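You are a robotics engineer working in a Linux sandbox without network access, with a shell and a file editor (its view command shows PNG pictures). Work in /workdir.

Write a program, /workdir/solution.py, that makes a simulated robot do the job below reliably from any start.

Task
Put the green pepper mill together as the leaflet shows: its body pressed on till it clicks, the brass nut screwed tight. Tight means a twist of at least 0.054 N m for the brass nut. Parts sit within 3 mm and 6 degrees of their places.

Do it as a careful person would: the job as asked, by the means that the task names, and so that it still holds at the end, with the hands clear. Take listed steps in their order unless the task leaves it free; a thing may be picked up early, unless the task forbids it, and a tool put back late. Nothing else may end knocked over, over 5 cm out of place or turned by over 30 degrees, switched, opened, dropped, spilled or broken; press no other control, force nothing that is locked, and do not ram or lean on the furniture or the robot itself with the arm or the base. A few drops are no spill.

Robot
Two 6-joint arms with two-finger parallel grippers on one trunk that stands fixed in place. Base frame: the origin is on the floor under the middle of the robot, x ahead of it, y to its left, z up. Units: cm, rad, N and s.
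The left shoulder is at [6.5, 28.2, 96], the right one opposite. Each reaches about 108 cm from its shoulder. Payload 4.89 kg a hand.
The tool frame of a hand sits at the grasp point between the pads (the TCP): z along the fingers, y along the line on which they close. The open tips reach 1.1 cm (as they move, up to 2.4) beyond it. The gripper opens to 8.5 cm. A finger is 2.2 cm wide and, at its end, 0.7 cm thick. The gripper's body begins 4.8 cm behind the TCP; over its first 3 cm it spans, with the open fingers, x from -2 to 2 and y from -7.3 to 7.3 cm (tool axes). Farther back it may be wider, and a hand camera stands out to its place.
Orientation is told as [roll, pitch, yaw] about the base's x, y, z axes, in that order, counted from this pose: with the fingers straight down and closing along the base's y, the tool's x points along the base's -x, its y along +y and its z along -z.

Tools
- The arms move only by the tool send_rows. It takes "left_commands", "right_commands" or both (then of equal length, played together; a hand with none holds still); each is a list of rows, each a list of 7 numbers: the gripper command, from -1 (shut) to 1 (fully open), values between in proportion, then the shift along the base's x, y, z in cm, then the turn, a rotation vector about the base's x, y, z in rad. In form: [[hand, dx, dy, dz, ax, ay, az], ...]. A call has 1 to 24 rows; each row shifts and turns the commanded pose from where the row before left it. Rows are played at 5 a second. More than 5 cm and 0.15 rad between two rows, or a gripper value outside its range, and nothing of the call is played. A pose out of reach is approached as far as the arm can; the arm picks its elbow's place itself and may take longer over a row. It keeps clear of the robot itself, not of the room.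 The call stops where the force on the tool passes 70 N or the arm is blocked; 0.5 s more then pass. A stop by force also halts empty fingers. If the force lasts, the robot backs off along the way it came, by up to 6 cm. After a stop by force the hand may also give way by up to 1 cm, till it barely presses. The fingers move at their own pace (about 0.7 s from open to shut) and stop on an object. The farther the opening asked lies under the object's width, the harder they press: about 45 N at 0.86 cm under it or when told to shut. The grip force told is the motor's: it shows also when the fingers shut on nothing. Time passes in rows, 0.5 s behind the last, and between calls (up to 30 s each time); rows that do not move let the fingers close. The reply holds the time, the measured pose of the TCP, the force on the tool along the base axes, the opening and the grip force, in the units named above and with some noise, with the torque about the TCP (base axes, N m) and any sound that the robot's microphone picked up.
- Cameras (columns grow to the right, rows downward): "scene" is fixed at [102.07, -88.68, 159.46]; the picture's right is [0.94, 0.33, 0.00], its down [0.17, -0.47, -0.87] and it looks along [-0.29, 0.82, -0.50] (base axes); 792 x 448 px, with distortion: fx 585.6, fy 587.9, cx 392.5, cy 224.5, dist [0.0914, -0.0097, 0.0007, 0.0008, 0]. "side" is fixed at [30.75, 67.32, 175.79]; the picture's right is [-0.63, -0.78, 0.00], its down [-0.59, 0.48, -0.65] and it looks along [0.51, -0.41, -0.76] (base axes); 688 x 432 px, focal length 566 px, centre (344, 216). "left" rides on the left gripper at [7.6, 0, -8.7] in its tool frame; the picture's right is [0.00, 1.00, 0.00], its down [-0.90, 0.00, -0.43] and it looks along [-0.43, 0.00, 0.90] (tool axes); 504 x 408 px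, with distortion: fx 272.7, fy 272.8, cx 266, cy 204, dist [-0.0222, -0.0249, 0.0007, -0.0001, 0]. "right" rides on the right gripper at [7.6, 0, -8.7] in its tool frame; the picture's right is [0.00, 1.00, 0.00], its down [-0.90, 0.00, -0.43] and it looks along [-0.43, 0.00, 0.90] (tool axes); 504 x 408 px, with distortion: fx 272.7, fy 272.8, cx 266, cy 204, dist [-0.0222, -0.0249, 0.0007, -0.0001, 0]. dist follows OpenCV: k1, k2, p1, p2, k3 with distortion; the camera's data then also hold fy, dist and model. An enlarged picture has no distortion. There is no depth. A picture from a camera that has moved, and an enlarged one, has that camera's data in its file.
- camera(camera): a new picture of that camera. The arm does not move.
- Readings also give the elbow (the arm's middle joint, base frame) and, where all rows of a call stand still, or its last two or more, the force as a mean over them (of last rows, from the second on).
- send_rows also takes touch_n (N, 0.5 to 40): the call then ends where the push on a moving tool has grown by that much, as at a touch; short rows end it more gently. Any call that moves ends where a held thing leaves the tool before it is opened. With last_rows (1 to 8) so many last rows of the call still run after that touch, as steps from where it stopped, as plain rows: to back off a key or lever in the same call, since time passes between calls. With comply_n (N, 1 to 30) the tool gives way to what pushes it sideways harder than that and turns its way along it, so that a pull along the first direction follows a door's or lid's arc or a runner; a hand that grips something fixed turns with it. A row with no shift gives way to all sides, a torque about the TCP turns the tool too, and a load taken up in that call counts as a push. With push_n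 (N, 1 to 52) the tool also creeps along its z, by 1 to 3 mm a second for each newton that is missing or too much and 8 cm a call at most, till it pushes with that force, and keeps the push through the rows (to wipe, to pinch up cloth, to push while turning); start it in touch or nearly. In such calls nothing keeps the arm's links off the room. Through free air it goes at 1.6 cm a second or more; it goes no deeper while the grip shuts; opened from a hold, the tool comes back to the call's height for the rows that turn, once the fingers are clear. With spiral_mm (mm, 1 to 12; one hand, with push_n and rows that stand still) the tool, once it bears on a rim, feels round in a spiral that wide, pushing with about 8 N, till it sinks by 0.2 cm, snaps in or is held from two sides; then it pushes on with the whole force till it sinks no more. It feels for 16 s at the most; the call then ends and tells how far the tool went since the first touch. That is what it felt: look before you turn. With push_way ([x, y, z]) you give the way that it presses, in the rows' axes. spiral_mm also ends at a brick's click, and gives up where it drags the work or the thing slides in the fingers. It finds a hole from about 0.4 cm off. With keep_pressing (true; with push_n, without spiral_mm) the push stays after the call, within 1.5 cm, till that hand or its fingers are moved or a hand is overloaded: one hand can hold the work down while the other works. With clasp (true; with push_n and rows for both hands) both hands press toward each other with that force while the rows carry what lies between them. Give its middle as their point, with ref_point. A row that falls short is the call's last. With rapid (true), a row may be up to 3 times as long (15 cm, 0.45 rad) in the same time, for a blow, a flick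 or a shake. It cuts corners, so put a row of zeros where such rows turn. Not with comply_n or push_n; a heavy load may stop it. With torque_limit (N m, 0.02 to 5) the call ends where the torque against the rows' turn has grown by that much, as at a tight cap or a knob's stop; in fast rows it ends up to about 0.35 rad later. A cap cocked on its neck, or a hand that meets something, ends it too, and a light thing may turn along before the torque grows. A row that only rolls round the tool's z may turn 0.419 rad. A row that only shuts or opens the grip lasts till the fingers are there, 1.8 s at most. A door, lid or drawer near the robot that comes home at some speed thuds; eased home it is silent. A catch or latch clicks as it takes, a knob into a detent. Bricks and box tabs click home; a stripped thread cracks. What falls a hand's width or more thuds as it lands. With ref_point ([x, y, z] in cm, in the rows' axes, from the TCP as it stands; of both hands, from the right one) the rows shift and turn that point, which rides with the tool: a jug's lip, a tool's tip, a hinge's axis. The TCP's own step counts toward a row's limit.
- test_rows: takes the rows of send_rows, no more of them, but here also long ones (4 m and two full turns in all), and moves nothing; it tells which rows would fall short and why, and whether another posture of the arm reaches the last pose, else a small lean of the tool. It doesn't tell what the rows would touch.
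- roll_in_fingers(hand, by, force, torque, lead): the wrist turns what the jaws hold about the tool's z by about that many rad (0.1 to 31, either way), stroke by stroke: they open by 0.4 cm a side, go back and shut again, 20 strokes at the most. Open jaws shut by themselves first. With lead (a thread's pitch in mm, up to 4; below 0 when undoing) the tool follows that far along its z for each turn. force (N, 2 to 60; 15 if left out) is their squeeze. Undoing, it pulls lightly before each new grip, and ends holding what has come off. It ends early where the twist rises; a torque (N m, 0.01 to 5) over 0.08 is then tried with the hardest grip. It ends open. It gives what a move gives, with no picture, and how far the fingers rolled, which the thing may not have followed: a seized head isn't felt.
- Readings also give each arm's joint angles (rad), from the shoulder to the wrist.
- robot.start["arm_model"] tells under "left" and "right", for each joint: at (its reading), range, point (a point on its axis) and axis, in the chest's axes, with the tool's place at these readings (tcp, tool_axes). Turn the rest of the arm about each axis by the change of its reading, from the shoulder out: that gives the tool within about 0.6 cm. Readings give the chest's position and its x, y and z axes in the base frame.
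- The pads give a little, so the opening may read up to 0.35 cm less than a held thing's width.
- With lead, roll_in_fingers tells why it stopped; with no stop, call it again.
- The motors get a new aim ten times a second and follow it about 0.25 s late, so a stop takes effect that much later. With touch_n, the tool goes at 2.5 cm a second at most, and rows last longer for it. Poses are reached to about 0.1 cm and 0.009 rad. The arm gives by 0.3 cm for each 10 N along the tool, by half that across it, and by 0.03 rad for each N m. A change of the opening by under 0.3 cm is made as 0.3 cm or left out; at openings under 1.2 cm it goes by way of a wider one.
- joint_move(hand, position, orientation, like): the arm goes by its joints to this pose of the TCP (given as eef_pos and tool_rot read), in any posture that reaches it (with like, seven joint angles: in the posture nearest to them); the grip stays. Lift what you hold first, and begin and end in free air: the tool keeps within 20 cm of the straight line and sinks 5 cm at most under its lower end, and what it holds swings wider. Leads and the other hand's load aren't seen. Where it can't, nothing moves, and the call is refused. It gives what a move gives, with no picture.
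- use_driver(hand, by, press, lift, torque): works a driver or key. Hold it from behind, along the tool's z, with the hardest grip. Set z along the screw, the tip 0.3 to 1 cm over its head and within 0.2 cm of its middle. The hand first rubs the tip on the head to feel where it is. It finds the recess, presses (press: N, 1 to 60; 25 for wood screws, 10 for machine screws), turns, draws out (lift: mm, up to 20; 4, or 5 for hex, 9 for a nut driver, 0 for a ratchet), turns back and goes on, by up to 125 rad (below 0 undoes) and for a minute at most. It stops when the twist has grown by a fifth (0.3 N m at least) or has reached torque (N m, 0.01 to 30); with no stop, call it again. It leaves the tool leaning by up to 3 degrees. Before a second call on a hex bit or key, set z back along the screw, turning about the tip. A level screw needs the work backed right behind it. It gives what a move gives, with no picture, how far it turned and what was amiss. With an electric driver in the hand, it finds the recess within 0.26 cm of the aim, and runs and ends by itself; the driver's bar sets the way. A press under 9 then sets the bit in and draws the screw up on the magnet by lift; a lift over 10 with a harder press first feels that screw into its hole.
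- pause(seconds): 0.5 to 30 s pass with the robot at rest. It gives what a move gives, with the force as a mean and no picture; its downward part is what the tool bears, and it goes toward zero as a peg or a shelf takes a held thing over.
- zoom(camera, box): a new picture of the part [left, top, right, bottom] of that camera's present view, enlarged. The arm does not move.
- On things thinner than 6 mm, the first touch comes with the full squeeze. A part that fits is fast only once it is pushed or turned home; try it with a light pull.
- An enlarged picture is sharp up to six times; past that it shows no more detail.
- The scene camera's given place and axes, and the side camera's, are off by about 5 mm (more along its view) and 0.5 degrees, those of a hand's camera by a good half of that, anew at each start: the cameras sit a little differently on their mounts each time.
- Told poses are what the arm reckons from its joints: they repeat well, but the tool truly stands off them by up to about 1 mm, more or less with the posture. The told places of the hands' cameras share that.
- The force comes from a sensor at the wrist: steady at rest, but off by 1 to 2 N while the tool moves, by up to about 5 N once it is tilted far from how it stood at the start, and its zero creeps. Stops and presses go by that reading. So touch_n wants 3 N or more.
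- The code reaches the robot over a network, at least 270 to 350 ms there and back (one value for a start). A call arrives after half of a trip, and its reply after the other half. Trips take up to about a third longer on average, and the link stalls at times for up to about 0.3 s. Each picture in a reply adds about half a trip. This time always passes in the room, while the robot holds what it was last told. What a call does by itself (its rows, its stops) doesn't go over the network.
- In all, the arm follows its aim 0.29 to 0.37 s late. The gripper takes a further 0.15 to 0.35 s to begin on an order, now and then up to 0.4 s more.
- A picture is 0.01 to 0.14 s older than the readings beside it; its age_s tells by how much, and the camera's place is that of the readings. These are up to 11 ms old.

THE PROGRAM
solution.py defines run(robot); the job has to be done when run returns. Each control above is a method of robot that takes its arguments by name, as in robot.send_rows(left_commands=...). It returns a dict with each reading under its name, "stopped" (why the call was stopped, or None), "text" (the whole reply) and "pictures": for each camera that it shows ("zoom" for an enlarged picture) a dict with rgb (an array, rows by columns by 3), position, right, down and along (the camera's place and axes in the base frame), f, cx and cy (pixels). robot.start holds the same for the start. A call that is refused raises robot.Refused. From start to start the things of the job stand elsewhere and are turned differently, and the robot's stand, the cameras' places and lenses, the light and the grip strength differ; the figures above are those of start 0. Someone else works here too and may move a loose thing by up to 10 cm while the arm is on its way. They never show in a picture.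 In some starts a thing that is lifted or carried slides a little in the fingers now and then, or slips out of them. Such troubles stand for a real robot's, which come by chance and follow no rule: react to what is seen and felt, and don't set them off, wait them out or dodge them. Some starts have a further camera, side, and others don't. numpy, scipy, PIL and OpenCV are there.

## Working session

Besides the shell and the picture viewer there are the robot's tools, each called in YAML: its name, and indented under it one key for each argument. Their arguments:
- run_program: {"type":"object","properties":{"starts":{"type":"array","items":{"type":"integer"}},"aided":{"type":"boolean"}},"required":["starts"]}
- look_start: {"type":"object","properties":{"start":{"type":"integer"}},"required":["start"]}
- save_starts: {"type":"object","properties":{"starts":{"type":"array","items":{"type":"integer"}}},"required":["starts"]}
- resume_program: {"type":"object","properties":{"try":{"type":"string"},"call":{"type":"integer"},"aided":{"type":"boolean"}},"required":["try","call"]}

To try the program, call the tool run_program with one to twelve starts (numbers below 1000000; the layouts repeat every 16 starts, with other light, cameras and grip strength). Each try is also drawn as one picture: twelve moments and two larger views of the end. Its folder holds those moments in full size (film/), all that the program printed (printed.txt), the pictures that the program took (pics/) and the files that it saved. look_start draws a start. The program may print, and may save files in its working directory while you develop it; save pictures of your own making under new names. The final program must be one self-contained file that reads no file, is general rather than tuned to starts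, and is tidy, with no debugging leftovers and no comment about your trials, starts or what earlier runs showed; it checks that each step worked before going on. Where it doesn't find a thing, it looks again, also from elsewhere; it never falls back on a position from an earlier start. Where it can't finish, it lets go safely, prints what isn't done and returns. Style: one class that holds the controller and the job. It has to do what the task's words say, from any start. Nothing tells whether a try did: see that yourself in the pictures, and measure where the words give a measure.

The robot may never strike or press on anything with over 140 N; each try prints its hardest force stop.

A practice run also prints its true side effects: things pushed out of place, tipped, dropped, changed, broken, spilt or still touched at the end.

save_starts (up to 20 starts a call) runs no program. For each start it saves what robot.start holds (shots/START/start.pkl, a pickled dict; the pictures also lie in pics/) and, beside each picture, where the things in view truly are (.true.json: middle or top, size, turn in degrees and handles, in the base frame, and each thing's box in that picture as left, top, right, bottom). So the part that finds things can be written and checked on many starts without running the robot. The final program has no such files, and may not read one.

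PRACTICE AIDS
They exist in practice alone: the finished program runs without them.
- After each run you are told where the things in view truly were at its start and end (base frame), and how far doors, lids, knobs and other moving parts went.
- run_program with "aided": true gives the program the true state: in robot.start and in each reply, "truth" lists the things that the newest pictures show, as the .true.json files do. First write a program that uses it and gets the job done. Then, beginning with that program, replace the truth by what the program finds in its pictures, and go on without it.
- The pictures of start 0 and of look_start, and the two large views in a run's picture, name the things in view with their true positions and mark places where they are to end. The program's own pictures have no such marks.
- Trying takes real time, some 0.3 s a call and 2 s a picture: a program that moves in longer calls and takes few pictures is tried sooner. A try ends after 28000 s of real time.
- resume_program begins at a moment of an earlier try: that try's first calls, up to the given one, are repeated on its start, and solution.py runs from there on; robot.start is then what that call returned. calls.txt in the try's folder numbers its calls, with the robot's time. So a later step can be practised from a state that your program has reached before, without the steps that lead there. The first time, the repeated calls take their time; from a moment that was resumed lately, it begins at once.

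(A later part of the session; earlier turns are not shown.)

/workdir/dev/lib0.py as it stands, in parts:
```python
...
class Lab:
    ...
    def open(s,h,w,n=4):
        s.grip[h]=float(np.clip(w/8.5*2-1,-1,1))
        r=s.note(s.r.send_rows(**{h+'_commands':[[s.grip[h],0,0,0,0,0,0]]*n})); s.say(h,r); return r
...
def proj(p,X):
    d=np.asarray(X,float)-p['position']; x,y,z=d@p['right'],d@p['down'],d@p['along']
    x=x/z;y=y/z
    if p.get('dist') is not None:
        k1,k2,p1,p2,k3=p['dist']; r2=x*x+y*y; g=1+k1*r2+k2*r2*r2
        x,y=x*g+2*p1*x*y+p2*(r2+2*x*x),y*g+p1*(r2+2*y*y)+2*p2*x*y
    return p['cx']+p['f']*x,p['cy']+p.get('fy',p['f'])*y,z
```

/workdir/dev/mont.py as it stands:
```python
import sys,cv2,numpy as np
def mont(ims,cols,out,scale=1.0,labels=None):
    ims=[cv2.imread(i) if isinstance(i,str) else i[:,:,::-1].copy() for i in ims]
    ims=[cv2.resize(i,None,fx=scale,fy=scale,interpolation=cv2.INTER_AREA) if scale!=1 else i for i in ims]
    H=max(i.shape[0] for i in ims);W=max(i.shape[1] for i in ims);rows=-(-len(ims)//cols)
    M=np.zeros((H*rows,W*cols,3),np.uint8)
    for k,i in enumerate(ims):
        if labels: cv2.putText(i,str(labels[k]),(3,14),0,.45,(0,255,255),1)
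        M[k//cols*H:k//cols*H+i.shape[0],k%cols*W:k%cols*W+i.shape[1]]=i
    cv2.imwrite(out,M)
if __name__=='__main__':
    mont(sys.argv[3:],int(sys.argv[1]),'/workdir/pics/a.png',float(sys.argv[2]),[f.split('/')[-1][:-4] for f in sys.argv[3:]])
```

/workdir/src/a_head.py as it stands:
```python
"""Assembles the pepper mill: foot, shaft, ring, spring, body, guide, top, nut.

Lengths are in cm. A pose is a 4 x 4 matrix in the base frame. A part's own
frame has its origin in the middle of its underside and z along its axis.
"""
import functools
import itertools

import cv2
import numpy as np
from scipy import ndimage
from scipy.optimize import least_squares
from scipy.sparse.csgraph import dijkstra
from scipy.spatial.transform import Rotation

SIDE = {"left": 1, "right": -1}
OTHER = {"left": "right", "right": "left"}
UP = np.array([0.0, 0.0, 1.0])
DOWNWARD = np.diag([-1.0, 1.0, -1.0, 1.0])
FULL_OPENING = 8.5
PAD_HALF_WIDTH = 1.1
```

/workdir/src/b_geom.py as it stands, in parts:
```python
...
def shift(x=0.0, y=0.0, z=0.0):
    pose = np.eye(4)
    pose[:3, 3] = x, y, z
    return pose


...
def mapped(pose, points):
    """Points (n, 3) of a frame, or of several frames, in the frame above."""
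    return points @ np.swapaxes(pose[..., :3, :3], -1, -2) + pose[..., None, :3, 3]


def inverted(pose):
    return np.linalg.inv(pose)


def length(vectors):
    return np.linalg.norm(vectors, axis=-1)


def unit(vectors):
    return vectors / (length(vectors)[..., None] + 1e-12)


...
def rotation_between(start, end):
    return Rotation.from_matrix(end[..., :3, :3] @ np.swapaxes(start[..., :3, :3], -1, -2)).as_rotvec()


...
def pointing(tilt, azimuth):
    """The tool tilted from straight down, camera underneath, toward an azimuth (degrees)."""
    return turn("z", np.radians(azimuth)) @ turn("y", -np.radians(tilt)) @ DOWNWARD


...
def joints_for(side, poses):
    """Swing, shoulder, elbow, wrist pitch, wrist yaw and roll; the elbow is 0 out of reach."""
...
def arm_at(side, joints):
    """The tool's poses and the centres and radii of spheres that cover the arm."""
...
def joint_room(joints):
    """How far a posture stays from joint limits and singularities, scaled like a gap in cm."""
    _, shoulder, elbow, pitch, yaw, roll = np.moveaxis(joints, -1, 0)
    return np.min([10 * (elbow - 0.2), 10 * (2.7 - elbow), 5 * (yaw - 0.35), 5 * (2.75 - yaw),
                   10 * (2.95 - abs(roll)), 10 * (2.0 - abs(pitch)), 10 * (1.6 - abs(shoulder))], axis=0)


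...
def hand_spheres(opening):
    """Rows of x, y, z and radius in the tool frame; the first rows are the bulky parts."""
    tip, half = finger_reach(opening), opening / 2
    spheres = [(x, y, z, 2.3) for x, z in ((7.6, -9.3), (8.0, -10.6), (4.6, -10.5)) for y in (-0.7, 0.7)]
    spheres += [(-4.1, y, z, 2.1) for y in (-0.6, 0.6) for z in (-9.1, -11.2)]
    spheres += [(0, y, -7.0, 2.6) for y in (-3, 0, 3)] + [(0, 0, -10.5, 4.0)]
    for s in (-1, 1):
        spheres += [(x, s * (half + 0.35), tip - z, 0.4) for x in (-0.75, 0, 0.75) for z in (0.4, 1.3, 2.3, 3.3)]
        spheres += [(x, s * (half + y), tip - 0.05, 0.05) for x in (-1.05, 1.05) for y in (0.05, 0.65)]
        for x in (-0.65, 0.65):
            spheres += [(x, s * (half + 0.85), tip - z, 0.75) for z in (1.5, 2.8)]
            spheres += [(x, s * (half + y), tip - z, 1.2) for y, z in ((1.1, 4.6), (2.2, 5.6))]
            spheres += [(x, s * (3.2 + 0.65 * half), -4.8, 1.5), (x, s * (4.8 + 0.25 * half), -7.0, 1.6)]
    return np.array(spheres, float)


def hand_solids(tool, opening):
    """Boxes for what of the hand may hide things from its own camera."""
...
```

```bash
cd /workdir && cat > dev/t_hand.py <<'E'
exec(open('src/a_head.py').read()+open('src/b_geom.py').read())
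import pickle,sys; sys.path.insert(0,'dev')
from mont import mont
from lib0 import proj
l=pickle.load(open('runs/004_start10/log.pkl','rb'))
ims=[]
for p in l:
    P,R,o=p['arm_right']; T=np.eye(4);T[:3,:3]=R;T[:3,3]=P
    im=p['rgb'].copy(); im=(255*(im/255.)**.6).astype(np.uint8)
    S=hand_spheres(round(o,1)); _,c,r=arm_at(-1,joints_for(-1,T))
    m=np.zeros(im.shape[:2],np.uint8)
    for X,rad in list(zip(mapped(T,S[:,:3]),S[:,3]))+list(zip(c,r)):
        u,v,d=proj({**p,'dist':None},X)
        if d>3: cv2.circle(m,(int(u),int(v)),int(rad*p['f']/d),1,-1)
    im[cv2.morphologyEx(m,cv2.MORPH_GRADIENT,np.ones((2,2)))>0]=(255,0,0)
    ims.append(im)
mont(ims,3,'pics/a.png',labels=[f"{p['tag']} {p['arm_right'][2]}" for p in l])
E
python3 dev/t_hand.py
```

```text
(no output)
```

View /workdir/pics/a.png

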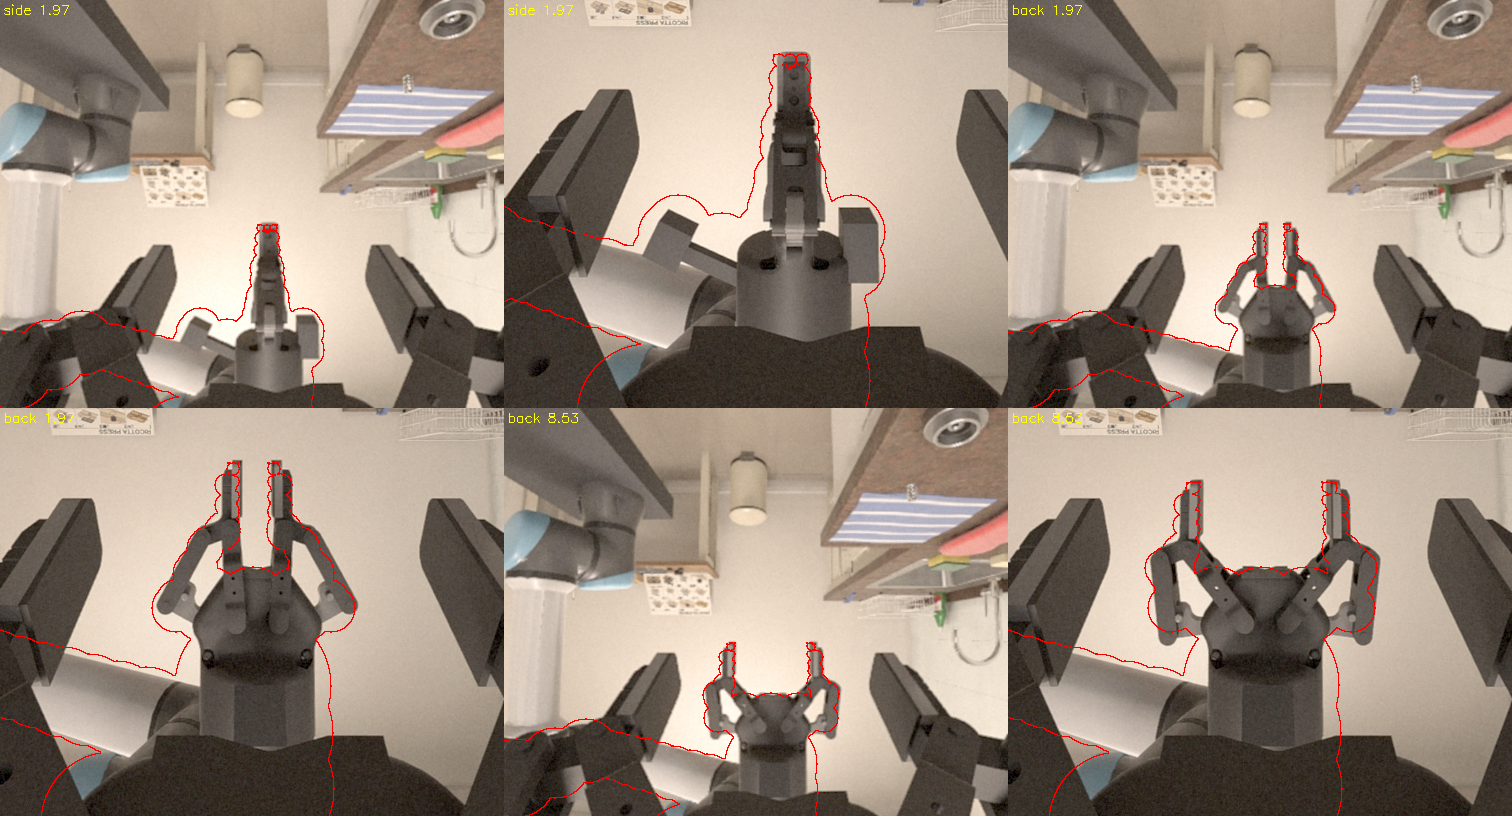

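```bash
cd /workdir && sed -i 's/(x, s \* (4.8 + 0.25 \* half), -7.0, 1.6)/(x, s * (5.0 + 0.27 * half), -7.4, 1.7)/' src/b_geom.py && cat > dev/e10.py <<'E'
import pickle
class Dev:
    def __init__(s,robot):
        s.robot=robot; s.state=robot.start; s.grip={h:1. for h in SIDE}; s.log=[]; s.truth={}; s.note(robot.start)
    def note(s,r):
        if 'left_eef_pos' in r: s.state=r
        tr=r.get('truth')
        if tr:
            for t in (tr['things'] if isinstance(tr,dict) else tr): s.truth[t['name']]=t
        return r
    def tool(s,h):
        T=shift(*s.state[h+'_eef_pos']); T[:3,:3]=Rotation.from_euler('xyz',s.state[h+'_tool_rot']).as_matrix(); return T@DOWNWARD
    def go(s,h,T):
        q0,q1=joints_for(SIDE[h],s.tool(h)),joints_for(SIDE[h],T)
        if joint_room(q1)<0: print('bad',h,joint_room(q1))
        for n in range(1,200):
            P=arm_at(SIDE[h],np.linspace(q0,q1,n+1))[0]
            d=np.diff(P[:,:3,3],axis=0); w=rotation_between(P[:-1],P[1:])
            if length(d).max()<4 and length(w).max()<.13: break
        rows=np.c_[np.full(n,s.grip[h]),d,w].tolist()
        for i in range(0,n,24):
            r=s.note(s.robot.send_rows(**{h+'_commands':rows[i:i+24]}))
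            if r['stopped']: print(r['stopped']); break
        e=s.tool(h); 
        if length(e[:3,3]-T[:3,3])>.3: print('off',e[:3,3]-T[:3,3])
    def keep(s,p,h,tag):
        s.log.append(dict(p,hand=h,tag=tag,tool=s.tool(h),opening=s.state[h+'_opening'],truth=dict(s.truth))); return s.log[-1]
    def zoom(s,h,b,tag):
        return s.keep(s.note(s.robot.zoom(camera=h,box=[int(x) for x in b]))['pictures']['zoom'],h,tag)
def run(robot):
    D=Dev(robot)
    try:
        for h in SIDE: D.go(h,shift(36,30*SIDE[h],122)@pointing(0,0))
        for h in ('right','left'):
            s=SIDE[h]
            for i,(x,y,t,az) in enumerate(((56,8,5,0),(66,14,15,-45),(62,8,-10,-115),(60,-2,15,40),(70,8,28,0))):
                D.go(h,shift(x,y*s,121.5)@pointing(t,az*s))
                if i==0: D.keep(D.note(robot.camera(camera=h))['pictures'][h],h,'native')
                p=D.zoom(h,[0,0,504,408],f'full{i}')
                D.zoom(h,[126,70,378,274],f'half{i}')
                if i==4:
                    for n,t in list(D.truth.items()):
                        if n in('leaflet','dish cloth') or t['centre'][1]*s<-3: continue
                        d=np.array(t['centre'])-p['position']; z=d@p['along']
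                        u,v=p['cx']+p['f']*(d@p['right'])/z,p['cy']+p['f']*(d@p['down'])/z
                        a=max(34,(max(t['size'])/2+1.5)*p['f']/z); b=a*504/408
                        if 0<u<504 and 0<v<408: D.zoom(h,[max(0,u-b),max(0,v-a),min(504,u+b),min(408,v+a)],n)
            D.go(h,shift(36,30*s,122)@pointing(0,0))
            D.note(robot.send_rows(**{h+'_commands':[[-1,0,0,0,0,0,0]]}))
            D.zoom(h,[200,205,332,311],'shut')
    finally: pickle.dump(D.log,open('log.pkl','wb'))
E
cat src/a_head.py src/b_geom.py dev/e10.py > solution.py
```

```text
(no output)
```

run_program:
  starts: [16,17,18,19,20,21,25,31]
  aided: true

```text
start 16: the program ran to its end; ended at 65 s after 50 calls; force stops 0; side effects: none; picture: runs/016_start16/film.png
truly, at the start (base frame, cm): mill foot middle [82.5, 7.3, 91.3], turned -104.0 degrees; mill shaft middle [90.5, -10.0, 99.7], turned -90.0 degrees; grinding ring middle [87.2, 19.5, 90.9], turned -161.0 degrees; mill spring middle [81.2, -18.9, 91.2], turned -92.0 degrees; shaft guide middle [71.6, 19.5, 91.3], turned 53.0 degrees; green mill top middle [72.6, 3.8, 92.2], turned 130.0 degrees; green mill body middle [78.8, -9.2, 92.7], turned 110.0 degrees; brass nut middle [83.5, 0.7, 90.8], turned 7.0 degrees; leaflet middle [82.2, 46.9, 103.3], turned -89.0 degrees
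truly, at the end (base frame, cm): mill foot middle [82.5, 7.3, 91.3], turned -104.0 degrees; mill shaft middle [90.5, -10.0, 99.7], turned -90.0 degrees; grinding ring middle [87.2, 19.5, 90.9], turned -161.0 degrees; mill spring middle [81.2, -18.9, 91.2], turned -92.0 degrees; shaft guide middle [71.6, 19.5, 91.3], turned 53.0 degrees; green mill top middle [72.6, 3.8, 92.2], turned 130.0 degrees; green mill body middle [78.8, -9.2, 92.7], turned 110.0 degrees; brass nut middle [83.5, 0.7, 90.8], turned 7.0 degrees

start 17: the program crashed; ended at 56 s after 44 calls; force stops 0; side effects: none; picture: runs/016_start17/film.png
truly, at the start (base frame, cm): mill foot middle [71.3, 0.0, 91.3], turned -156.0 degrees; mill shaft middle [75.5, -10.0, 99.7], turned -90.0 degrees; grinding ring middle [73.6, -17.8, 90.9], turned -76.0 degrees; mill spring middle [64.6, -3.7, 91.2], turned -131.0 degrees; shaft guide middle [61.8, -9.8, 91.3], turned 154.0 degrees; green mill top middle [72.0, 11.0, 92.2], turned -32.0 degrees; green mill body middle [56.5, 17.5, 92.7], turned -53.0 degrees; brass nut middle [60.1, -16.7, 90.8], turned -128.0 degrees; dish cloth middle [66.7, -33.2, 90.1], its own corners [[54.6, -20.8, 90.3], [54.1, -44.5, 90.1], [78.0, -45.1, 90.1], [78.5, -21.4, 90.1]], 100% lying open; leaflet middle [65.2, 46.9, 103.3], turned -88.0 degrees; shaft rack middle [75.5, -10.0, 90.9], turned -90.0 degrees; oven glove middle [90.1, -33.9, 91.4], turned -85.0 degrees
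truly, at the end (base frame, cm): mill foot middle [71.3, 0.0, 91.3], turned -156.0 degrees; mill shaft middle [75.5, -10.0, 99.7], turned -90.0 degrees; grinding ring middle [73.6, -17.8, 90.9], turned -76.0 degrees; mill spring middle [64.6, -3.7, 91.2], turned -131.0 degrees; shaft guide middle [61.8, -9.8, 91.3], turned 154.0 degrees; green mill top middle [72.0, 11.0, 92.2], turned -32.0 degrees; green mill body middle [56.5, 17.5, 92.7], turned -53.0 degrees; brass nut middle [60.1, -16.7, 90.8], turned -128.0 degrees; shaft rack middle [75.5, -10.0, 90.9], turned -90.0 degrees; salt mill nut middle [93.0, 39.0, 108.4], turned to 0.0 degrees (shut 0.0, open 180.0); frying pan middle [96.0, 11.0, 94.3], turned -102.0 degrees; salt mill head middle [93.0, 39.0, 105.2], turned to 0.0 degrees (shut 0.0, open 360.0); dish cloth middle [66.7, -33.2, 90.1], its own corners [[54.6, -20.8, 90.3], [54.1, -44.5, 90.1], [78.0, -45.1, 90.1], [78.5, -21.4, 90.1]], 100% lying open
truly, parts that move: salt mill nut turns from 0 (shut) to 180 (open) degrees: 0 at the start, 0 to 0 on the way, 0 at the end; salt mill head turns from 0 (shut) to 360 (open) degrees: 0 at the start, 0 to 0 on the way, 0 at the end
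Traceback (most recent call last):
  File "solution.py", line 243, in run
    a=max(34,(max(t['size'])/2+1.5)*p['f']/z); b=a*504/408
                  ~^^^^^^^^
KeyError: 'size'

start 18: the program ran to its end; ended at 63 s after 49 calls; force stops 0; side effects: none; picture: runs/016_start18/film.png
truly, at the start (base frame, cm): mill foot middle [81.8, 5.8, 91.3], turned -6.0 degrees; mill shaft middle [85.5, -5.0, 99.7], turned -90.0 degrees; grinding ring middle [65.0, 17.0, 90.9], turned 167.0 degrees; mill spring middle [75.0, -0.5, 91.2], turned 56.0 degrees; shaft guide middle [68.1, -4.2, 91.3], turned -24.0 degrees; green mill top middle [74.2, 15.2, 92.2], turned -161.0 degrees; green mill body middle [67.1, 5.8, 92.7], turned 168.0 degrees; brass nut middle [84.5, 23.0, 90.8], turned -151.0 degrees; leaflet middle [75.3, 50.7, 103.3], turned -87.0 degrees
truly, at the end (base frame, cm): mill foot middle [81.8, 5.8, 91.3], turned -6.0 degrees; mill shaft middle [85.5, -5.0, 99.7], turned -90.0 degrees; grinding ring middle [65.0, 17.0, 90.9], turned 167.0 degrees; mill spring middle [75.0, -0.5, 91.2], turned 56.0 degrees; shaft guide middle [68.1, -4.2, 91.3], turned -24.0 degrees; green mill top middle [74.2, 15.2, 92.2], turned -161.0 degrees; green mill body middle [67.1, 5.8, 92.7], turned 168.0 degrees; brass nut middle [84.5, 23.0, 90.8], turned -151.0 degrees

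start 19: the program crashed; ended at 62 s after 48 calls; force stops 0; side effects: none; picture: runs/016_start19/film.png
truly, at the start (base frame, cm): mill foot middle [78.2, -2.5, 91.3], turned 174.0 degrees; mill shaft middle [71.8, -11.9, 99.7], turned -98.0 degrees; grinding ring middle [70.0, -22.2, 90.9], turned 29.0 degrees; mill spring middle [71.8, -5.4, 91.2], turned 11.0 degrees; shaft guide middle [79.5, -10.3, 91.3], turned 3.0 degrees; green mill top middle [69.2, 11.4, 92.2], turned 39.0 degrees; green mill body middle [79.9, 10.8, 92.7], turned -49.0 degrees; brass nut middle [67.6, 2.9, 90.8], turned 62.0 degrees; leaflet middle [76.5, 40.6, 103.3], turned -92.0 degrees; shaft rack middle [71.8, -11.9, 90.9], turned -98.0 degrees; dish cloth middle [76.7, -38.2, 90.1], its own corners [[64.6, -25.8, 90.3], [64.1, -49.5, 90.1], [88.0, -50.1, 90.1], [88.5, -26.4, 90.1]], 100% lying open
truly, at the end (base frame, cm): mill foot middle [78.2, -2.5, 91.3], turned 174.0 degrees; mill shaft middle [71.8, -11.9, 99.7], turned -98.0 degrees; grinding ring middle [70.0, -22.2, 90.9], turned 29.0 degrees; mill spring middle [71.8, -5.4, 91.2], turned 11.0 degrees; shaft guide middle [79.5, -10.3, 91.3], turned 3.0 degrees; green mill top middle [69.2, 11.4, 92.2], turned 39.0 degrees; green mill body middle [79.9, 10.8, 92.7], turned -49.0 degrees; brass nut middle [67.6, 2.9, 90.8], turned 62.0 degrees; shaft rack middle [71.8, -11.9, 90.9], turned -98.0 degrees; leaflet middle [76.5, 40.6, 103.3], turned -92.0 degrees
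truly, parts that move: salt mill nut turns from 0 (shut) to 180 (open) degrees: 0 at the start, 0 to 0 on the way, 0 at the end
Traceback (most recent call last):
  File "solution.py", line 243, in run
    a=max(34,(max(t['size'])/2+1.5)*p['f']/z); b=a*504/408
                  ~^^^^^^^^
KeyError: 'size'

start 20: the program ran to its end; ended at 63 s after 50 calls; force stops 0; side effects: none; picture: runs/016_start20/film.png
truly, at the start (base frame, cm): mill foot middle [82.7, 0.9, 91.3], turned 141.0 degrees; mill shaft middle [82.0, -15.8, 99.7], turned -126.0 degrees; grinding ring middle [80.2, -7.2, 90.9], turned 165.0 degrees; mill spring middle [83.5, 8.2, 91.2], turned -85.0 degrees; shaft guide middle [70.9, 17.3, 91.3], turned 174.0 degrees; green mill top middle [72.0, -12.0, 92.2], turned -112.0 degrees; green mill body middle [84.6, 15.1, 92.7], turned -169.0 degrees; brass nut middle [73.1, 4.2, 90.8], turned -156.0 degrees; leaflet middle [83.0, 44.0, 103.3], turned -90.0 degrees
truly, at the end (base frame, cm): mill foot middle [82.7, 0.9, 91.3], turned 141.0 degrees; mill shaft middle [82.0, -15.8, 99.7], turned -126.0 degrees; grinding ring middle [80.2, -7.2, 90.9], turned 165.0 degrees; mill spring middle [83.5, 8.2, 91.2], turned -85.0 degrees; shaft guide middle [70.9, 17.3, 91.3], turned 174.0 degrees; green mill top middle [72.0, -12.0, 92.2], turned -112.0 degrees; green mill body middle [84.6, 15.1, 92.7], turned -169.0 degrees; brass nut middle [73.1, 4.2, 90.8], turned -156.0 degrees

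start 21: the program crashed; ended at 59 s after 43 calls; force stops 0; side effects: none; picture: runs/016_start21/film.png
truly, at the start (base frame, cm): mill foot middle [71.5, -4.8, 91.3], turned 35.0 degrees; mill shaft middle [72.2, -25.5, 99.7], turned -103.0 degrees; grinding ring middle [73.2, -16.5, 90.9], turned -54.0 degrees; mill spring middle [62.6, -2.3, 91.2], turned 59.0 degrees; shaft guide middle [62.4, -18.2, 91.3], turned 137.0 degrees; green mill top middle [57.0, -3.1, 92.2], turned -80.0 degrees; green mill body middle [71.9, 6.0, 95.6], turned -101.0 degrees; brass nut middle [61.8, -25.2, 90.8], turned 106.0 degrees; leaflet middle [66.2, 32.8, 103.3], turned -89.0 degrees; shaft rack middle [72.2, -25.5, 90.9], turned -103.0 degrees; dish cloth middle [66.7, -43.2, 90.1], its own corners [[54.6, -30.8, 90.3], [54.1, -54.5, 90.1], [78.0, -55.1, 90.1], [78.5, -31.4, 90.1]], 100% lying open
truly, at the end (base frame, cm): mill foot middle [71.5, -4.8, 91.3], turned 35.0 degrees; mill shaft middle [72.2, -25.5, 99.7], turned -103.0 degrees; grinding ring middle [73.2, -16.5, 90.9], turned -54.0 degrees; mill spring middle [62.6, -2.3, 91.2], turned 59.0 degrees; shaft guide middle [62.4, -18.2, 91.3], turned 137.0 degrees; green mill top middle [57.0, -3.1, 92.2], turned -80.0 degrees; green mill body middle [71.9, 6.0, 95.6], turned -101.0 degrees; brass nut middle [61.8, -25.2, 90.8], turned 106.0 degrees; salt mill nut middle [93.0, 29.0, 108.4], turned to 0.0 degrees (shut 0.0, open 180.0); leaflet middle [66.2, 32.8, 103.3], turned -89.0 degrees; salt mill head middle [93.0, 29.0, 105.2], turned to 0.0 degrees (shut 0.0, open 360.0); salt mill middle [93.0, 29.0, 96.3], turned -90.0 degrees; frying pan middle [96.0, 1.0, 94.3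], turned -102.0 degrees
truly, parts that move: salt mill nut turns from 0 (shut) to 180 (open) degrees: 0 at the start, 0 to 0 on the way, 0 at the end; salt mill head turns from 0 (shut) to 360 (open) degrees: 0 at the start, 0 to 0 on the way, 0 at the end
Traceback (most recent call last):
  File "solution.py", line 243, in run
    a=max(34,(max(t['size'])/2+1.5)*p['f']/z); b=a*504/408
                  ~^^^^^^^^
KeyError: 'size'

start 25: the program crashed; ended at 56 s after 43 calls; force stops 0; side effects: none; picture: runs/016_start25/film.png
truly, at the start (base frame, cm): mill foot middle [65.4, 13.0, 91.3], turned 62.0 degrees; mill shaft middle [73.6, -5.0, 99.7], turned -122.0 degrees; grinding ring middle [57.2, 14.9, 90.9], turned 162.0 degrees; mill spring middle [72.6, 2.9, 91.2], turned 71.0 degrees; shaft guide middle [64.1, 0.4, 91.3], turned 71.0 degrees; green mill top middle [65.6, 22.3, 92.2], turned 9.0 degrees; green mill body middle [74.7, 21.1, 95.6], turned -87.0 degrees; brass nut middle [57.5, 4.0, 90.8], turned -60.0 degrees; leaflet middle [68.0, 49.0, 103.3], turned -90.0 degrees
truly, at the end (base frame, cm): mill foot middle [65.4, 13.0, 91.3], turned 62.0 degrees; mill shaft middle [73.6, -5.0, 99.7], turned -122.0 degrees; grinding ring middle [57.2, 14.9, 90.9], turned 162.0 degrees; mill spring middle [72.6, 2.9, 91.2], turned 71.0 degrees; shaft guide middle [64.1, 0.4, 91.3], turned 71.0 degrees; green mill top middle [65.6, 22.3, 92.2], turned 9.0 degrees; green mill body middle [74.7, 21.1, 95.6], turned -87.0 degrees; brass nut middle [57.5, 4.0, 90.8], turned -60.0 degrees; shaft rack middle [73.6, -5.0, 90.9], turned -122.0 degrees; frying pan middle [96.0, 16.0, 94.3], turned -102.0 degrees; dish cloth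 middle [66.7, -28.2, 90.1], its own corners [[54.6, -15.8, 90.3], [54.1, -39.4, 90.1], [78.0, -40.1, 90.1], [78.5, -16.4, 90.1]], 100% lying open; salt mill nut middle [93.0, 44.0, 108.4], turned to 0.0 degrees (shut 0.0, open 180.0)
truly, parts that move: salt mill nut turns from 0 (shut) to 180 (open) degrees: 0 at the start, 0 to 0 on the way, 0 at the end; salt mill head turns from 0 (shut) to 360 (open) degrees: 0 at the start, 0 to 0 on the way, 0 at the end
Traceback (most recent call last):
  File "solution.py", line 243, in run
    a=max(34,(max(t['size'])/2+1.5)*p['f']/z); b=a*504/408
                  ~^^^^^^^^
KeyError: 'size'

start 31: the program crashed; ended at 55 s after 46 calls; force stops 0; side effects: none; picture: runs/016_start31/film.png
truly, at the start (base frame, cm): mill foot middle [77.7, -9.0, 91.3], turned -4.0 degrees; mill shaft middle [79.8, -17.5, 99.7], turned -90.0 degrees; grinding ring middle [68.9, -26.8, 90.9], turned 148.0 degrees; mill spring middle [69.3, -2.4, 91.2], turned -173.0 degrees; shaft guide middle [62.4, -14.7, 91.3], turned -97.0 degrees; green mill top middle [68.7, 7.4, 92.2], turned 8.0 degrees; green mill body middle [78.1, 6.9, 92.7], turned -175.0 degrees; brass nut middle [71.1, -18.0, 90.8], turned 110.0 degrees; dish cloth middle [71.7, -43.2, 90.1], its own corners [[59.6, -30.8, 90.3], [59.1, -54.4, 90.1], [83.0, -55.1, 90.1], [83.5, -31.4, 90.1]], 100% lying open; leaflet middle [71.1, 33.1, 103.3], turned -90.0 degrees; shaft rack middle [79.8, -17.5, 90.9], turned -90.0 degrees
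truly, at the end (base frame, cm): mill foot middle [77.7, -9.0, 91.3], turned -4.0 degrees; mill shaft middle [79.8, -17.5, 99.7], turned -90.0 degrees; grinding ring middle [68.9, -26.8, 90.9], turned 148.0 degrees; mill spring middle [69.3, -2.4, 91.2], turned -173.0 degrees; shaft guide middle [62.4, -14.7, 91.3], turned -97.0 degrees; green mill top middle [68.7, 7.4, 92.2], turned 8.0 degrees; green mill body middle [78.1, 6.9, 92.7], turned -175.0 degrees; brass nut middle [71.1, -18.0, 90.8], turned 110.0 degrees; leaflet middle [71.1, 33.1, 103.3], turned -90.0 degrees; salt mill nut middle [98.0, 29.0, 108.4], turned to 0.0 degrees (shut 0.0, open 180.0); salt mill head middle [98.0, 29.0, 105.2], turned to 0.0 degrees (shut 0.0, open 360.0); shaft rack middle [79.8, -17.5, 90.9], turned -90.0 degrees; salt mill middle [98.0, 29.0, 96.3], turned -90.0 degrees; frying pan middle [101.0, 1.0, 94.3], turned -102.0 degrees
truly, parts that move: salt mill nut turns from 0 (shut) to 180 (open) degrees: 0 at the start, 0 to 0 on the way, 0 at the end; salt mill head turns from 0 (shut) to 360 (open) degrees: 0 at the start, 0 to 0 on the way, 0 at the end
Traceback (most recent call last):
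  File "solution.py", line 243, in run
    a=max(34,(max(t['size'])/2+1.5)*p['f']/z); b=a*504/408
                  ~^^^^^^^^
KeyError: 'size'
```

```bash
cd /workdir && cat > src/c_cam.py <<'E'

# ------------------------------------------------------------------ pictures

def project(view, points):
    """Columns, rows and depths of points in a picture."""
    x, y, z = np.moveaxis((points - view["pose"][:3, 3]) @ view["pose"][:3, :3], -1, 0)
    depth = np.maximum(z, 1e-3)
    return view["cx"] - 0.5 + view["f"] * x / depth, view["cy"] - 0.5 + view["f"] * y / depth, z


def rays(view, columns, rows):
    x, y = (columns + 0.5 - view["cx"]) / view["f"], (rows + 0.5 - view["cy"]) / view["f"]
    return np.stack([x, y, np.ones_like(x)], -1) @ view["pose"][:3, :3].T


def on_level(view, columns, rows, height):
    """Where the rays of these pixels meet a level plane."""
    eye, way = view["pose"][:3, 3], rays(view, columns, rows)
    return eye + way * ((height - eye[2]) / way[..., 2])[..., None]


def sample(image, columns, rows):
    """Bilinear values at a 2-d array of pixel places; zero outside the picture."""
    return cv2.remap(image, columns.astype(np.float32), rows.astype(np.float32), cv2.INTER_LINEAR)


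def blur(image, sigma):
    return cv2.GaussianBlur(image, (0, 0), sigma)


def clear_of_hand(view):
    """1 where the picture shows the room, 0 where it shows the hand that bears the camera."""
    if "clear" not in view:
        clear = np.ones(view["rgb"].shape[:2], np.float32)
        corners = np.array(list(itertools.product((-1, 1), repeat=3)))
        for _, to_local, half in hand_solids(view["tool"], view["opening"]):
            columns, rows, depth = project(view, mapped(inverted(to_local), corners * half))
            outline = np.clip(np.stack([columns, rows], -1)[depth > 0.3], -2e4, 2e4)
            cv2.fillConvexPoly(clear, cv2.convexHull(outline.astype(np.int32)), 0)
        view["clear"] = cv2.erode(clear, np.ones((9, 9)))
    return view["clear"]


def level_grid(xs, ys, height):
    return np.stack(np.meshgrid(xs, ys, [height], indexing="ij"), -1)[:, :, 0]


def from_above(view, image, grid):
    """An image of a view redrawn on a level grid, and where on the grid it is valid."""
    columns, rows, depth = project(view, grid)
    return sample(image, columns, rows), (sample(clear_of_hand(view), columns, rows) > 0.99) & (depth > 1)


def small_motion(values):
    """The pose for three shifts and a rotation vector."""
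    pose = shift(*values[:3])
    pose[:3, :3] = Rotation.from_rotvec(values[3:6]).as_matrix()
    return pose


def grain_matches(views, height, search):
    """Pairs of pixels in two views that show the same speck of the counter."""
    step, half = 0.08, 20
    reach = int(search / step)
    grid = level_grid(np.arange(48, 100, step), np.arange(-36, 36, step), height)
    grains = []
    for view in views:
        grey, valid = from_above(view, np.log(view["rgb"].astype(np.float32).mean(2) + 15), grid)
        grain = np.clip(blur(grey, 1.0) - blur(grey, 7.0), -0.12, 0.12)
        grains.append((grain, ndimage.minimum_filter(valid, 2 * (half + reach) + 1, mode="constant")))
    matches = []
    for (a, (first, first_valid)), (b, (second, second_valid)) in itertools.combinations(enumerate(grains), 2):
        found = []
        for i, j in np.argwhere((first_valid & second_valid)[::36, ::36]) * 36:
            wide = half + reach
            score = cv2.matchTemplate(second[i - wide:i + wide + 1, j - wide:j + wide + 1],
                                      first[i - half:i + half + 1, j - half:j + half + 1], cv2.TM_CCOEFF_NORMED)
            _, best, _, (v, u) = cv2.minMaxLoc(score)
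            if best > 0.55 and 0 < u < 2 * reach and 0 < v < 2 * reach:
                offset = [k - reach + peak_offset(*line) for k, line in
                          ((u, score[u - 1:u + 2, v]), (v, score[u, v - 1:v + 2]))]
                found.append([grid[i, j], grid[i, j] + step * np.array([*offset, 0])])
        if len(found) >= 6:
            found = np.array(found)
            matches.append((a, b, project(views[a], found[:, 0])[:2], project(views[b], found[:, 1])[:2]))
    return matches


def peak_offset(before, peak, after):
    return 0.5 * (before - after) / min(before - 2 * peak + after, -1e-9)


def calibrate(views, height):
    """The camera's error on its mount, the counter's height, and how many specks agree on them."""
    values = np.array([0, 0, 0, 0, 0, 0, height], float)
    spread = np.array([0.4, 0.4, 0.4, 0.008, 0.008, 0.008, 5.0])
    start = values.copy()

    def moved(values):
        return [dict(view, pose=view["told"] @ small_motion(values)) for view in views]

    def gaps(values):
        now = moved(values)
        return np.concatenate([(on_level(now[a], *first, values[6]) - on_level(now[b], *second, values[6]))[:, :2]
                               for a, b, first, second in matches])

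    for search in (1.8, 0.5):
        matches = grain_matches(moved(values), values[6], search)
        if not matches:
            return np.eye(4), height, 0
        for scale in (0.3, 0.05):
            values = least_squares(lambda v: np.append(gaps(v), 0.03 * (v - start) / spread), values,
                                   loss="cauchy", f_scale=scale, x_scale=spread).x
    return small_motion(values), values[6], int(np.sum(length(gaps(values)) < 0.1))
E
cat > dev/common.py <<'E'
import pickle,sys,time,glob
sys.path.insert(0,'/workdir/dev')
from mont import mont
for f in sorted(glob.glob('/workdir/src/[a-e]_*.py')): exec(compile(open(f).read(),f,'exec'))
np.set_printoptions(precision=2,suppress=True,linewidth=170)
def asview(p,fix=np.eye(4)):
    v=dict(p); T=np.eye(4); T[:3,:]=np.stack([p['right'],p['down'],p['along'],p['position']],-1)
    T[:3,:3]=Rotation.from_matrix(T[:3,:3]).as_matrix()
    v['told']=T; v['pose']=T@fix
    if 'tool' not in v:
        v['hand']=h=p['cam']
        if h in SIDE: P,R,o=p['arm_'+h]; t=np.eye(4); t[:3,:3]=R; t[:3,3]=P; v['tool']=t; v['opening']=o
    if p.get('dist') is not None:
        K=np.array([[p['f'],0,p['cx']-.5],[0,p.get('fy',p['f']),p['cy']-.5],[0,0,1]]); K2=K.copy(); K2[1,1]=p['f']
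        v['rgb']=cv2.undistort(p['rgb'],K,np.array(p['dist']),None,K2)
    return v
def load(r): return [asview(p) for p in pickle.load(open(f'/workdir/runs/{r}/log.pkl','rb'))]
E
cat > dev/t_cal.py <<'E'
exec(open('dev/common.py').read())
out={}
for s in (16,17,18,19,20,21,25,31):
    l=load(f'016_start{s}')
    for h in SIDE:
        for kind in ('full','half'):
            vs=[v for v in l if v['hand']==h and v['tag'].startswith(kind)]
            t=time.time(); D,z,n=calibrate(vs,90.3)
            print(s,h,kind,D[:3,3],np.degrees(Rotation.from_matrix(D[:3,:3]).as_rotvec()),round(z,3),n,round(time.time()-t,1))
            out[s,h,kind]=D,z
pickle.dump(out,open('dev/cal.pkl','wb'))
l=load('016_start18')
vs=[v for v in l if v['tag'].startswith('full')]
mont([(v['rgb']*(.5+.5*clear_of_hand(v)[...,None])+(1-clear_of_hand(v)[...,None])*[0,0,60]).astype(np.uint8) for v in vs],5,'pics/a.png',scale=.75)
E
python3 dev/t_cal.py
```

```text
16 left full [ 0.    0.11 -0.6 ] [-0.21  0.03 -0.16] 90.025 925 1.3
16 left half [ 0.02  0.08 -0.61] [-0.25  0.02 -0.14] 89.999 270 0.6
16 right full [-0.04  0.06 -0.08] [-0.12  0.08 -0.09] 89.943 611 1.3
16 right half [ 0.03  0.13 -0.09] [-0.04  0.01 -0.17] 89.951 187 0.6
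17 left full [-0.   -0.31 -0.09] [-0.04  0.1  -0.62] 89.952 1059 1.4
17 left half [-0.07 -0.29 -0.15] [-0.05  0.19 -0.54] 89.977 390 0.7
17 right full [ 0.3   0.1  -0.31] [0.19 0.47 0.3 ] 90.032 787 1.2
17 right half [ 0.19  0.03 -0.31] [0.11 0.61 0.34] 89.986 328 0.6
18 left full [ 0.12 -0.18 -0.07] [-0.02  0.06  0.15] 89.833 1061 1.3
18 left half [ 0.14 -0.19 -0.07] [-0.06  0.06  0.14] 89.859 255 0.6
18 right full [-0.34 -0.09  0.28] [-0.42 -0.28  0.09] 90.084 922 1.3
18 right half [-0.29 -0.09  0.3 ] [-0.42 -0.34  0.07] 90.071 297 0.6
19 left full [ 0.04 -0.22 -0.14] [ 0.08 -0.07  0.02] 89.83 819 1.3
19 left half [ 0.   -0.21 -0.18] [ 0.04 -0.03  0.08] 89.885 268 0.6
19 right full [-0.05  0.36  0.46] [ 0.    0.17 -0.03] 90.003 863 1.3
19 right half [0.   0.44 0.44] [ 0.08  0.11 -0.09] 90.051 273 0.6
20 left full [-0.13 -0.08 -0.02] [-0.32  0.22 -0.01] 89.962 752 1.2
20 left half [-0.17 -0.09 -0.02] [-0.34  0.27  0.04] 89.949 240 0.6
20 right full [0.24 0.47 0.05] [0.3  0.28 0.41] 90.097 748 1.2
20 right half [0.24 0.49 0.07] [0.33 0.28 0.39] 90.069 210 0.6
21 left full [ 0.28 -0.13  0.14] [ 0.05 -0.31  0.15] 89.805 623 1.3
21 left half [ 0.28 -0.18  0.14] [-0.05 -0.28  0.11] 89.866 169 0.6
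21 right full [-0.14 -0.39 -0.42] [ 0.02 -0.13  0.16] 89.941 1022 1.3
21 right half [-0.14 -0.42 -0.44] [-0.04 -0.12  0.16] 89.976 441 0.6
25 left full [-0.01 -0.06  0.19] [-0.19  0.05 -0.24] 90.065 1101 1.3
25 left half [-0.04 -0.1   0.23] [-0.21  0.11 -0.2 ] 89.978 380 0.6
25 right full [-0.02  0.02 -0.39] [-0.03  0.    0.16] 89.869 1068 1.2
25 right half [-0.08 -0.   -0.38] [-0.06  0.09  0.21] 89.873 376 0.6
31 left full [-0.35 -0.2  -0.42] [-0.24  0.08 -0.1 ] 90.185 659 1.3
31 left half [-0.38 -0.14 -0.44] [-0.17  0.13 -0.07] 90.177 235 0.6
31 right full [ 0.09 -0.48 -0.18] [0.31 0.13 0.13] 89.916 1028 1.3
31 right half [ 0.14 -0.46 -0.19] [0.32 0.08 0.09] 89.927 363 0.6
```

View /workdir/pics/a.png

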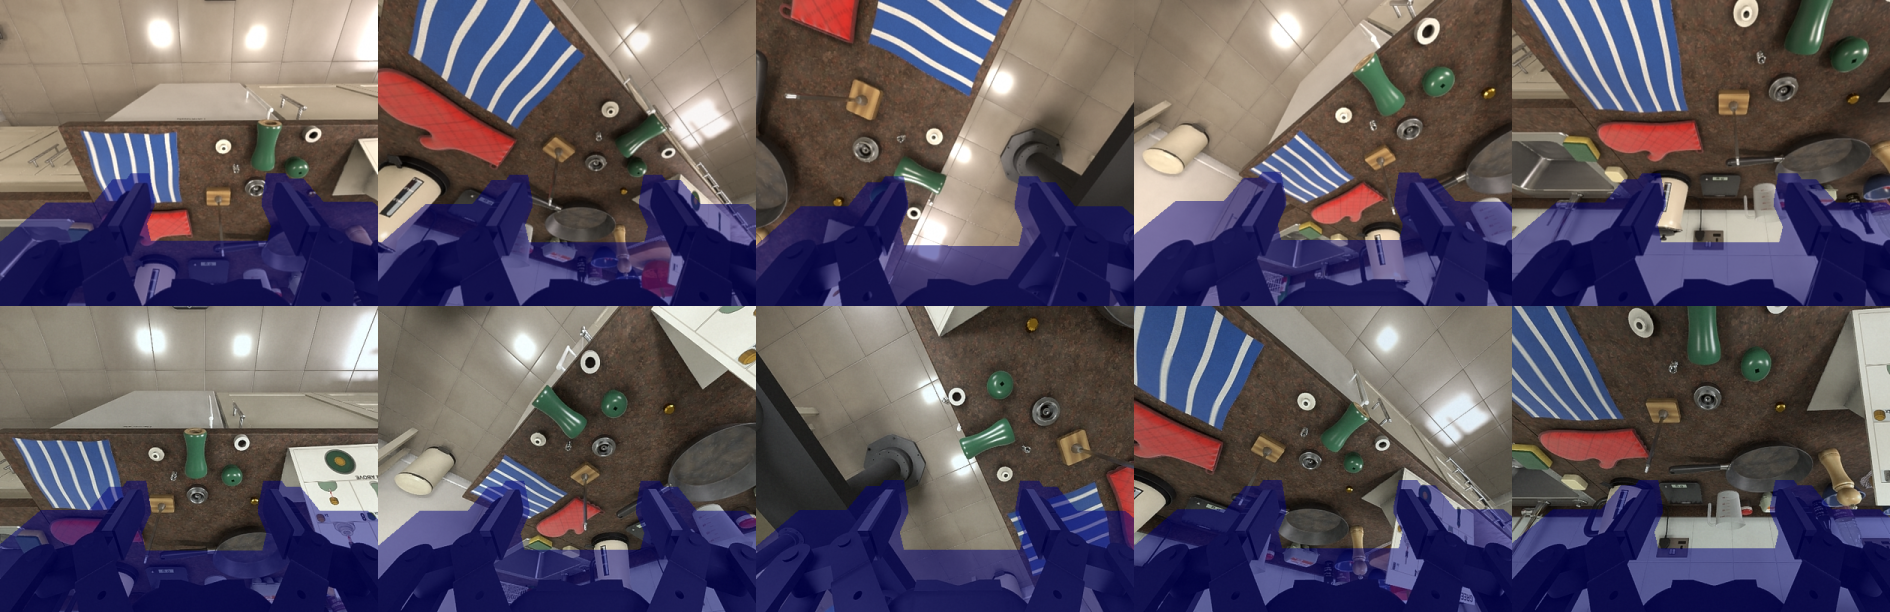

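```bash
cd /workdir && cat > dev/t_fing.py <<'E'
exec(open('dev/common.py').read())
cal=pickle.load(open('dev/cal.pkl','rb'))
def line_fit(g,p0,p1,w=14):
    p0,p1=np.array(p0,float),np.array(p1,float); t=unit(p1-p0); n=np.array([-t[1],t[0]])
    a=np.linspace(0,1,25)[:,None,None]; s=np.arange(-w,w+.01,.25)[None,:,None]
    P=p0+(p1-p0)*a+n*s; pr=sample(g,P[...,0],P[...,1]); d=abs(np.gradient(pr,axis=1))
    return P,d
ims=[];res=[]
for s in (16,17,18,19,20,21,25,31):
    for v in load(f'016_start{s}'):
        if v['tag']!='shut': continue
        h=v['hand']; v['pose']=v['told']@cal[s,h,'full'][0]
        # redraw on the plane x=1.1 of the tool
        ys=np.arange(-1.5,1.5,.01); zs=np.arange(3,-2,-.01)
        G=np.stack(np.broadcast_arrays(1.1,ys[None],zs[:,None]),-1)
        c,r,_=project(v,mapped(v['tool'],G)); im=sample(v['rgb'],c,r)
        g=np.log(im.astype(np.float32).mean(2)+5)
        col=g[200:400].mean(0); d=np.gradient(blur(col[None],1.5)[0])
        L=ys[50+np.argmax(d[50:110])]; R=ys[190+np.argmin(d[190:250])]
        k=int(150+(L+R)/2*100); row=np.r_[g[:,k-55:k-25].T,g[:,k+25:k+55].T].mean(0); d=np.gradient(blur(row[None],1.5)[0])
        top=zs[10+np.argmin(d[10:110])]; bot=zs[390+np.argmin(d[390:480])]
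        print(s,h,v['opening'],'mid y %.2f width %.2f tip %.2f len %.2f'%((L+R)/2,R-L,top,top-bot),'z',round(cal[s,h,'full'][1],2))
        ims.append(im)
mont(ims,len(ims),'pics/a.png',scale=.5)
E
python3 dev/t_fing.py
```

```text
16 right 0.0 mid y -0.17 width 1.15 tip 2.06 len 3.39 z 89.94
16 left 0.0 mid y -0.03 width 1.13 tip 2.08 len 3.37 z 90.02
17 right 0.0 mid y 0.09 width 1.11 tip 2.76 len 4.26 z 90.03
18 right 0.0 mid y -0.14 width 1.13 tip 1.92 len 3.36 z 90.08
18 left 0.0 mid y 0.00 width 1.14 tip 2.22 len 3.44 z 89.83
19 right 0.0 mid y 0.10 width 1.10 tip 1.91 len 3.30 z 90.0
20 right 0.0 mid y 0.14 width 1.12 tip 2.49 len 4.02 z 90.1
20 left 0.0 mid y 0.08 width 1.15 tip 2.25 len 3.41 z 89.96
21 right 0.0 mid y 0.14 width 1.14 tip 2.07 len 3.38 z 89.94
25 right 0.0 mid y 0.03 width 1.18 tip 2.39 len 3.45 z 89.87
31 right 0.0 mid y 0.17 width 1.16 tip 2.22 len 3.43 z 89.92
```

View /workdir/pics/a.png

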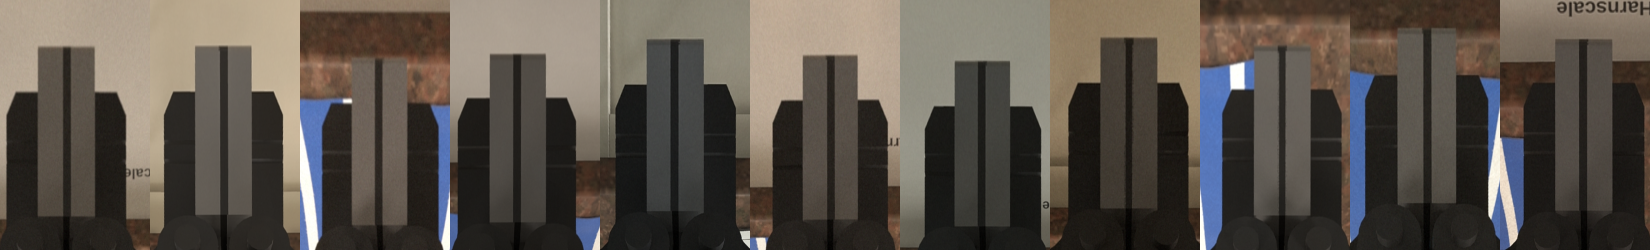

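```bash
cd /workdir && cat > dev/t_fing2.py <<'E'
exec(open('dev/common.py').read())
ims=[]
for s in (0,9):
  for v in load(f'{"014" if s<8 else "015"}_start{s}'):
    if v['tag']=='open' and v['hand']=='left':
        print(v['f'],v['cx'],v['cy'],v['opening'])
        im=(255*(v['rgb']/255.)**.6).astype(np.uint8)
        a=cv2.resize(im[120:340,0:130],None,fx=3.6,fy=3.6,interpolation=cv2.INTER_CUBIC); b=cv2.resize(im[120:340,374:504],None,fx=3.6,fy=3.6,interpolation=cv2.INTER_CUBIC)
        ims+=[a,b]
mont(ims,4,'pics/a.png')
E
python3 dev/t_fing2.py
```

```text
422.8 251.9 68.7 8.52
422.8 251.9 68.7 8.51
```

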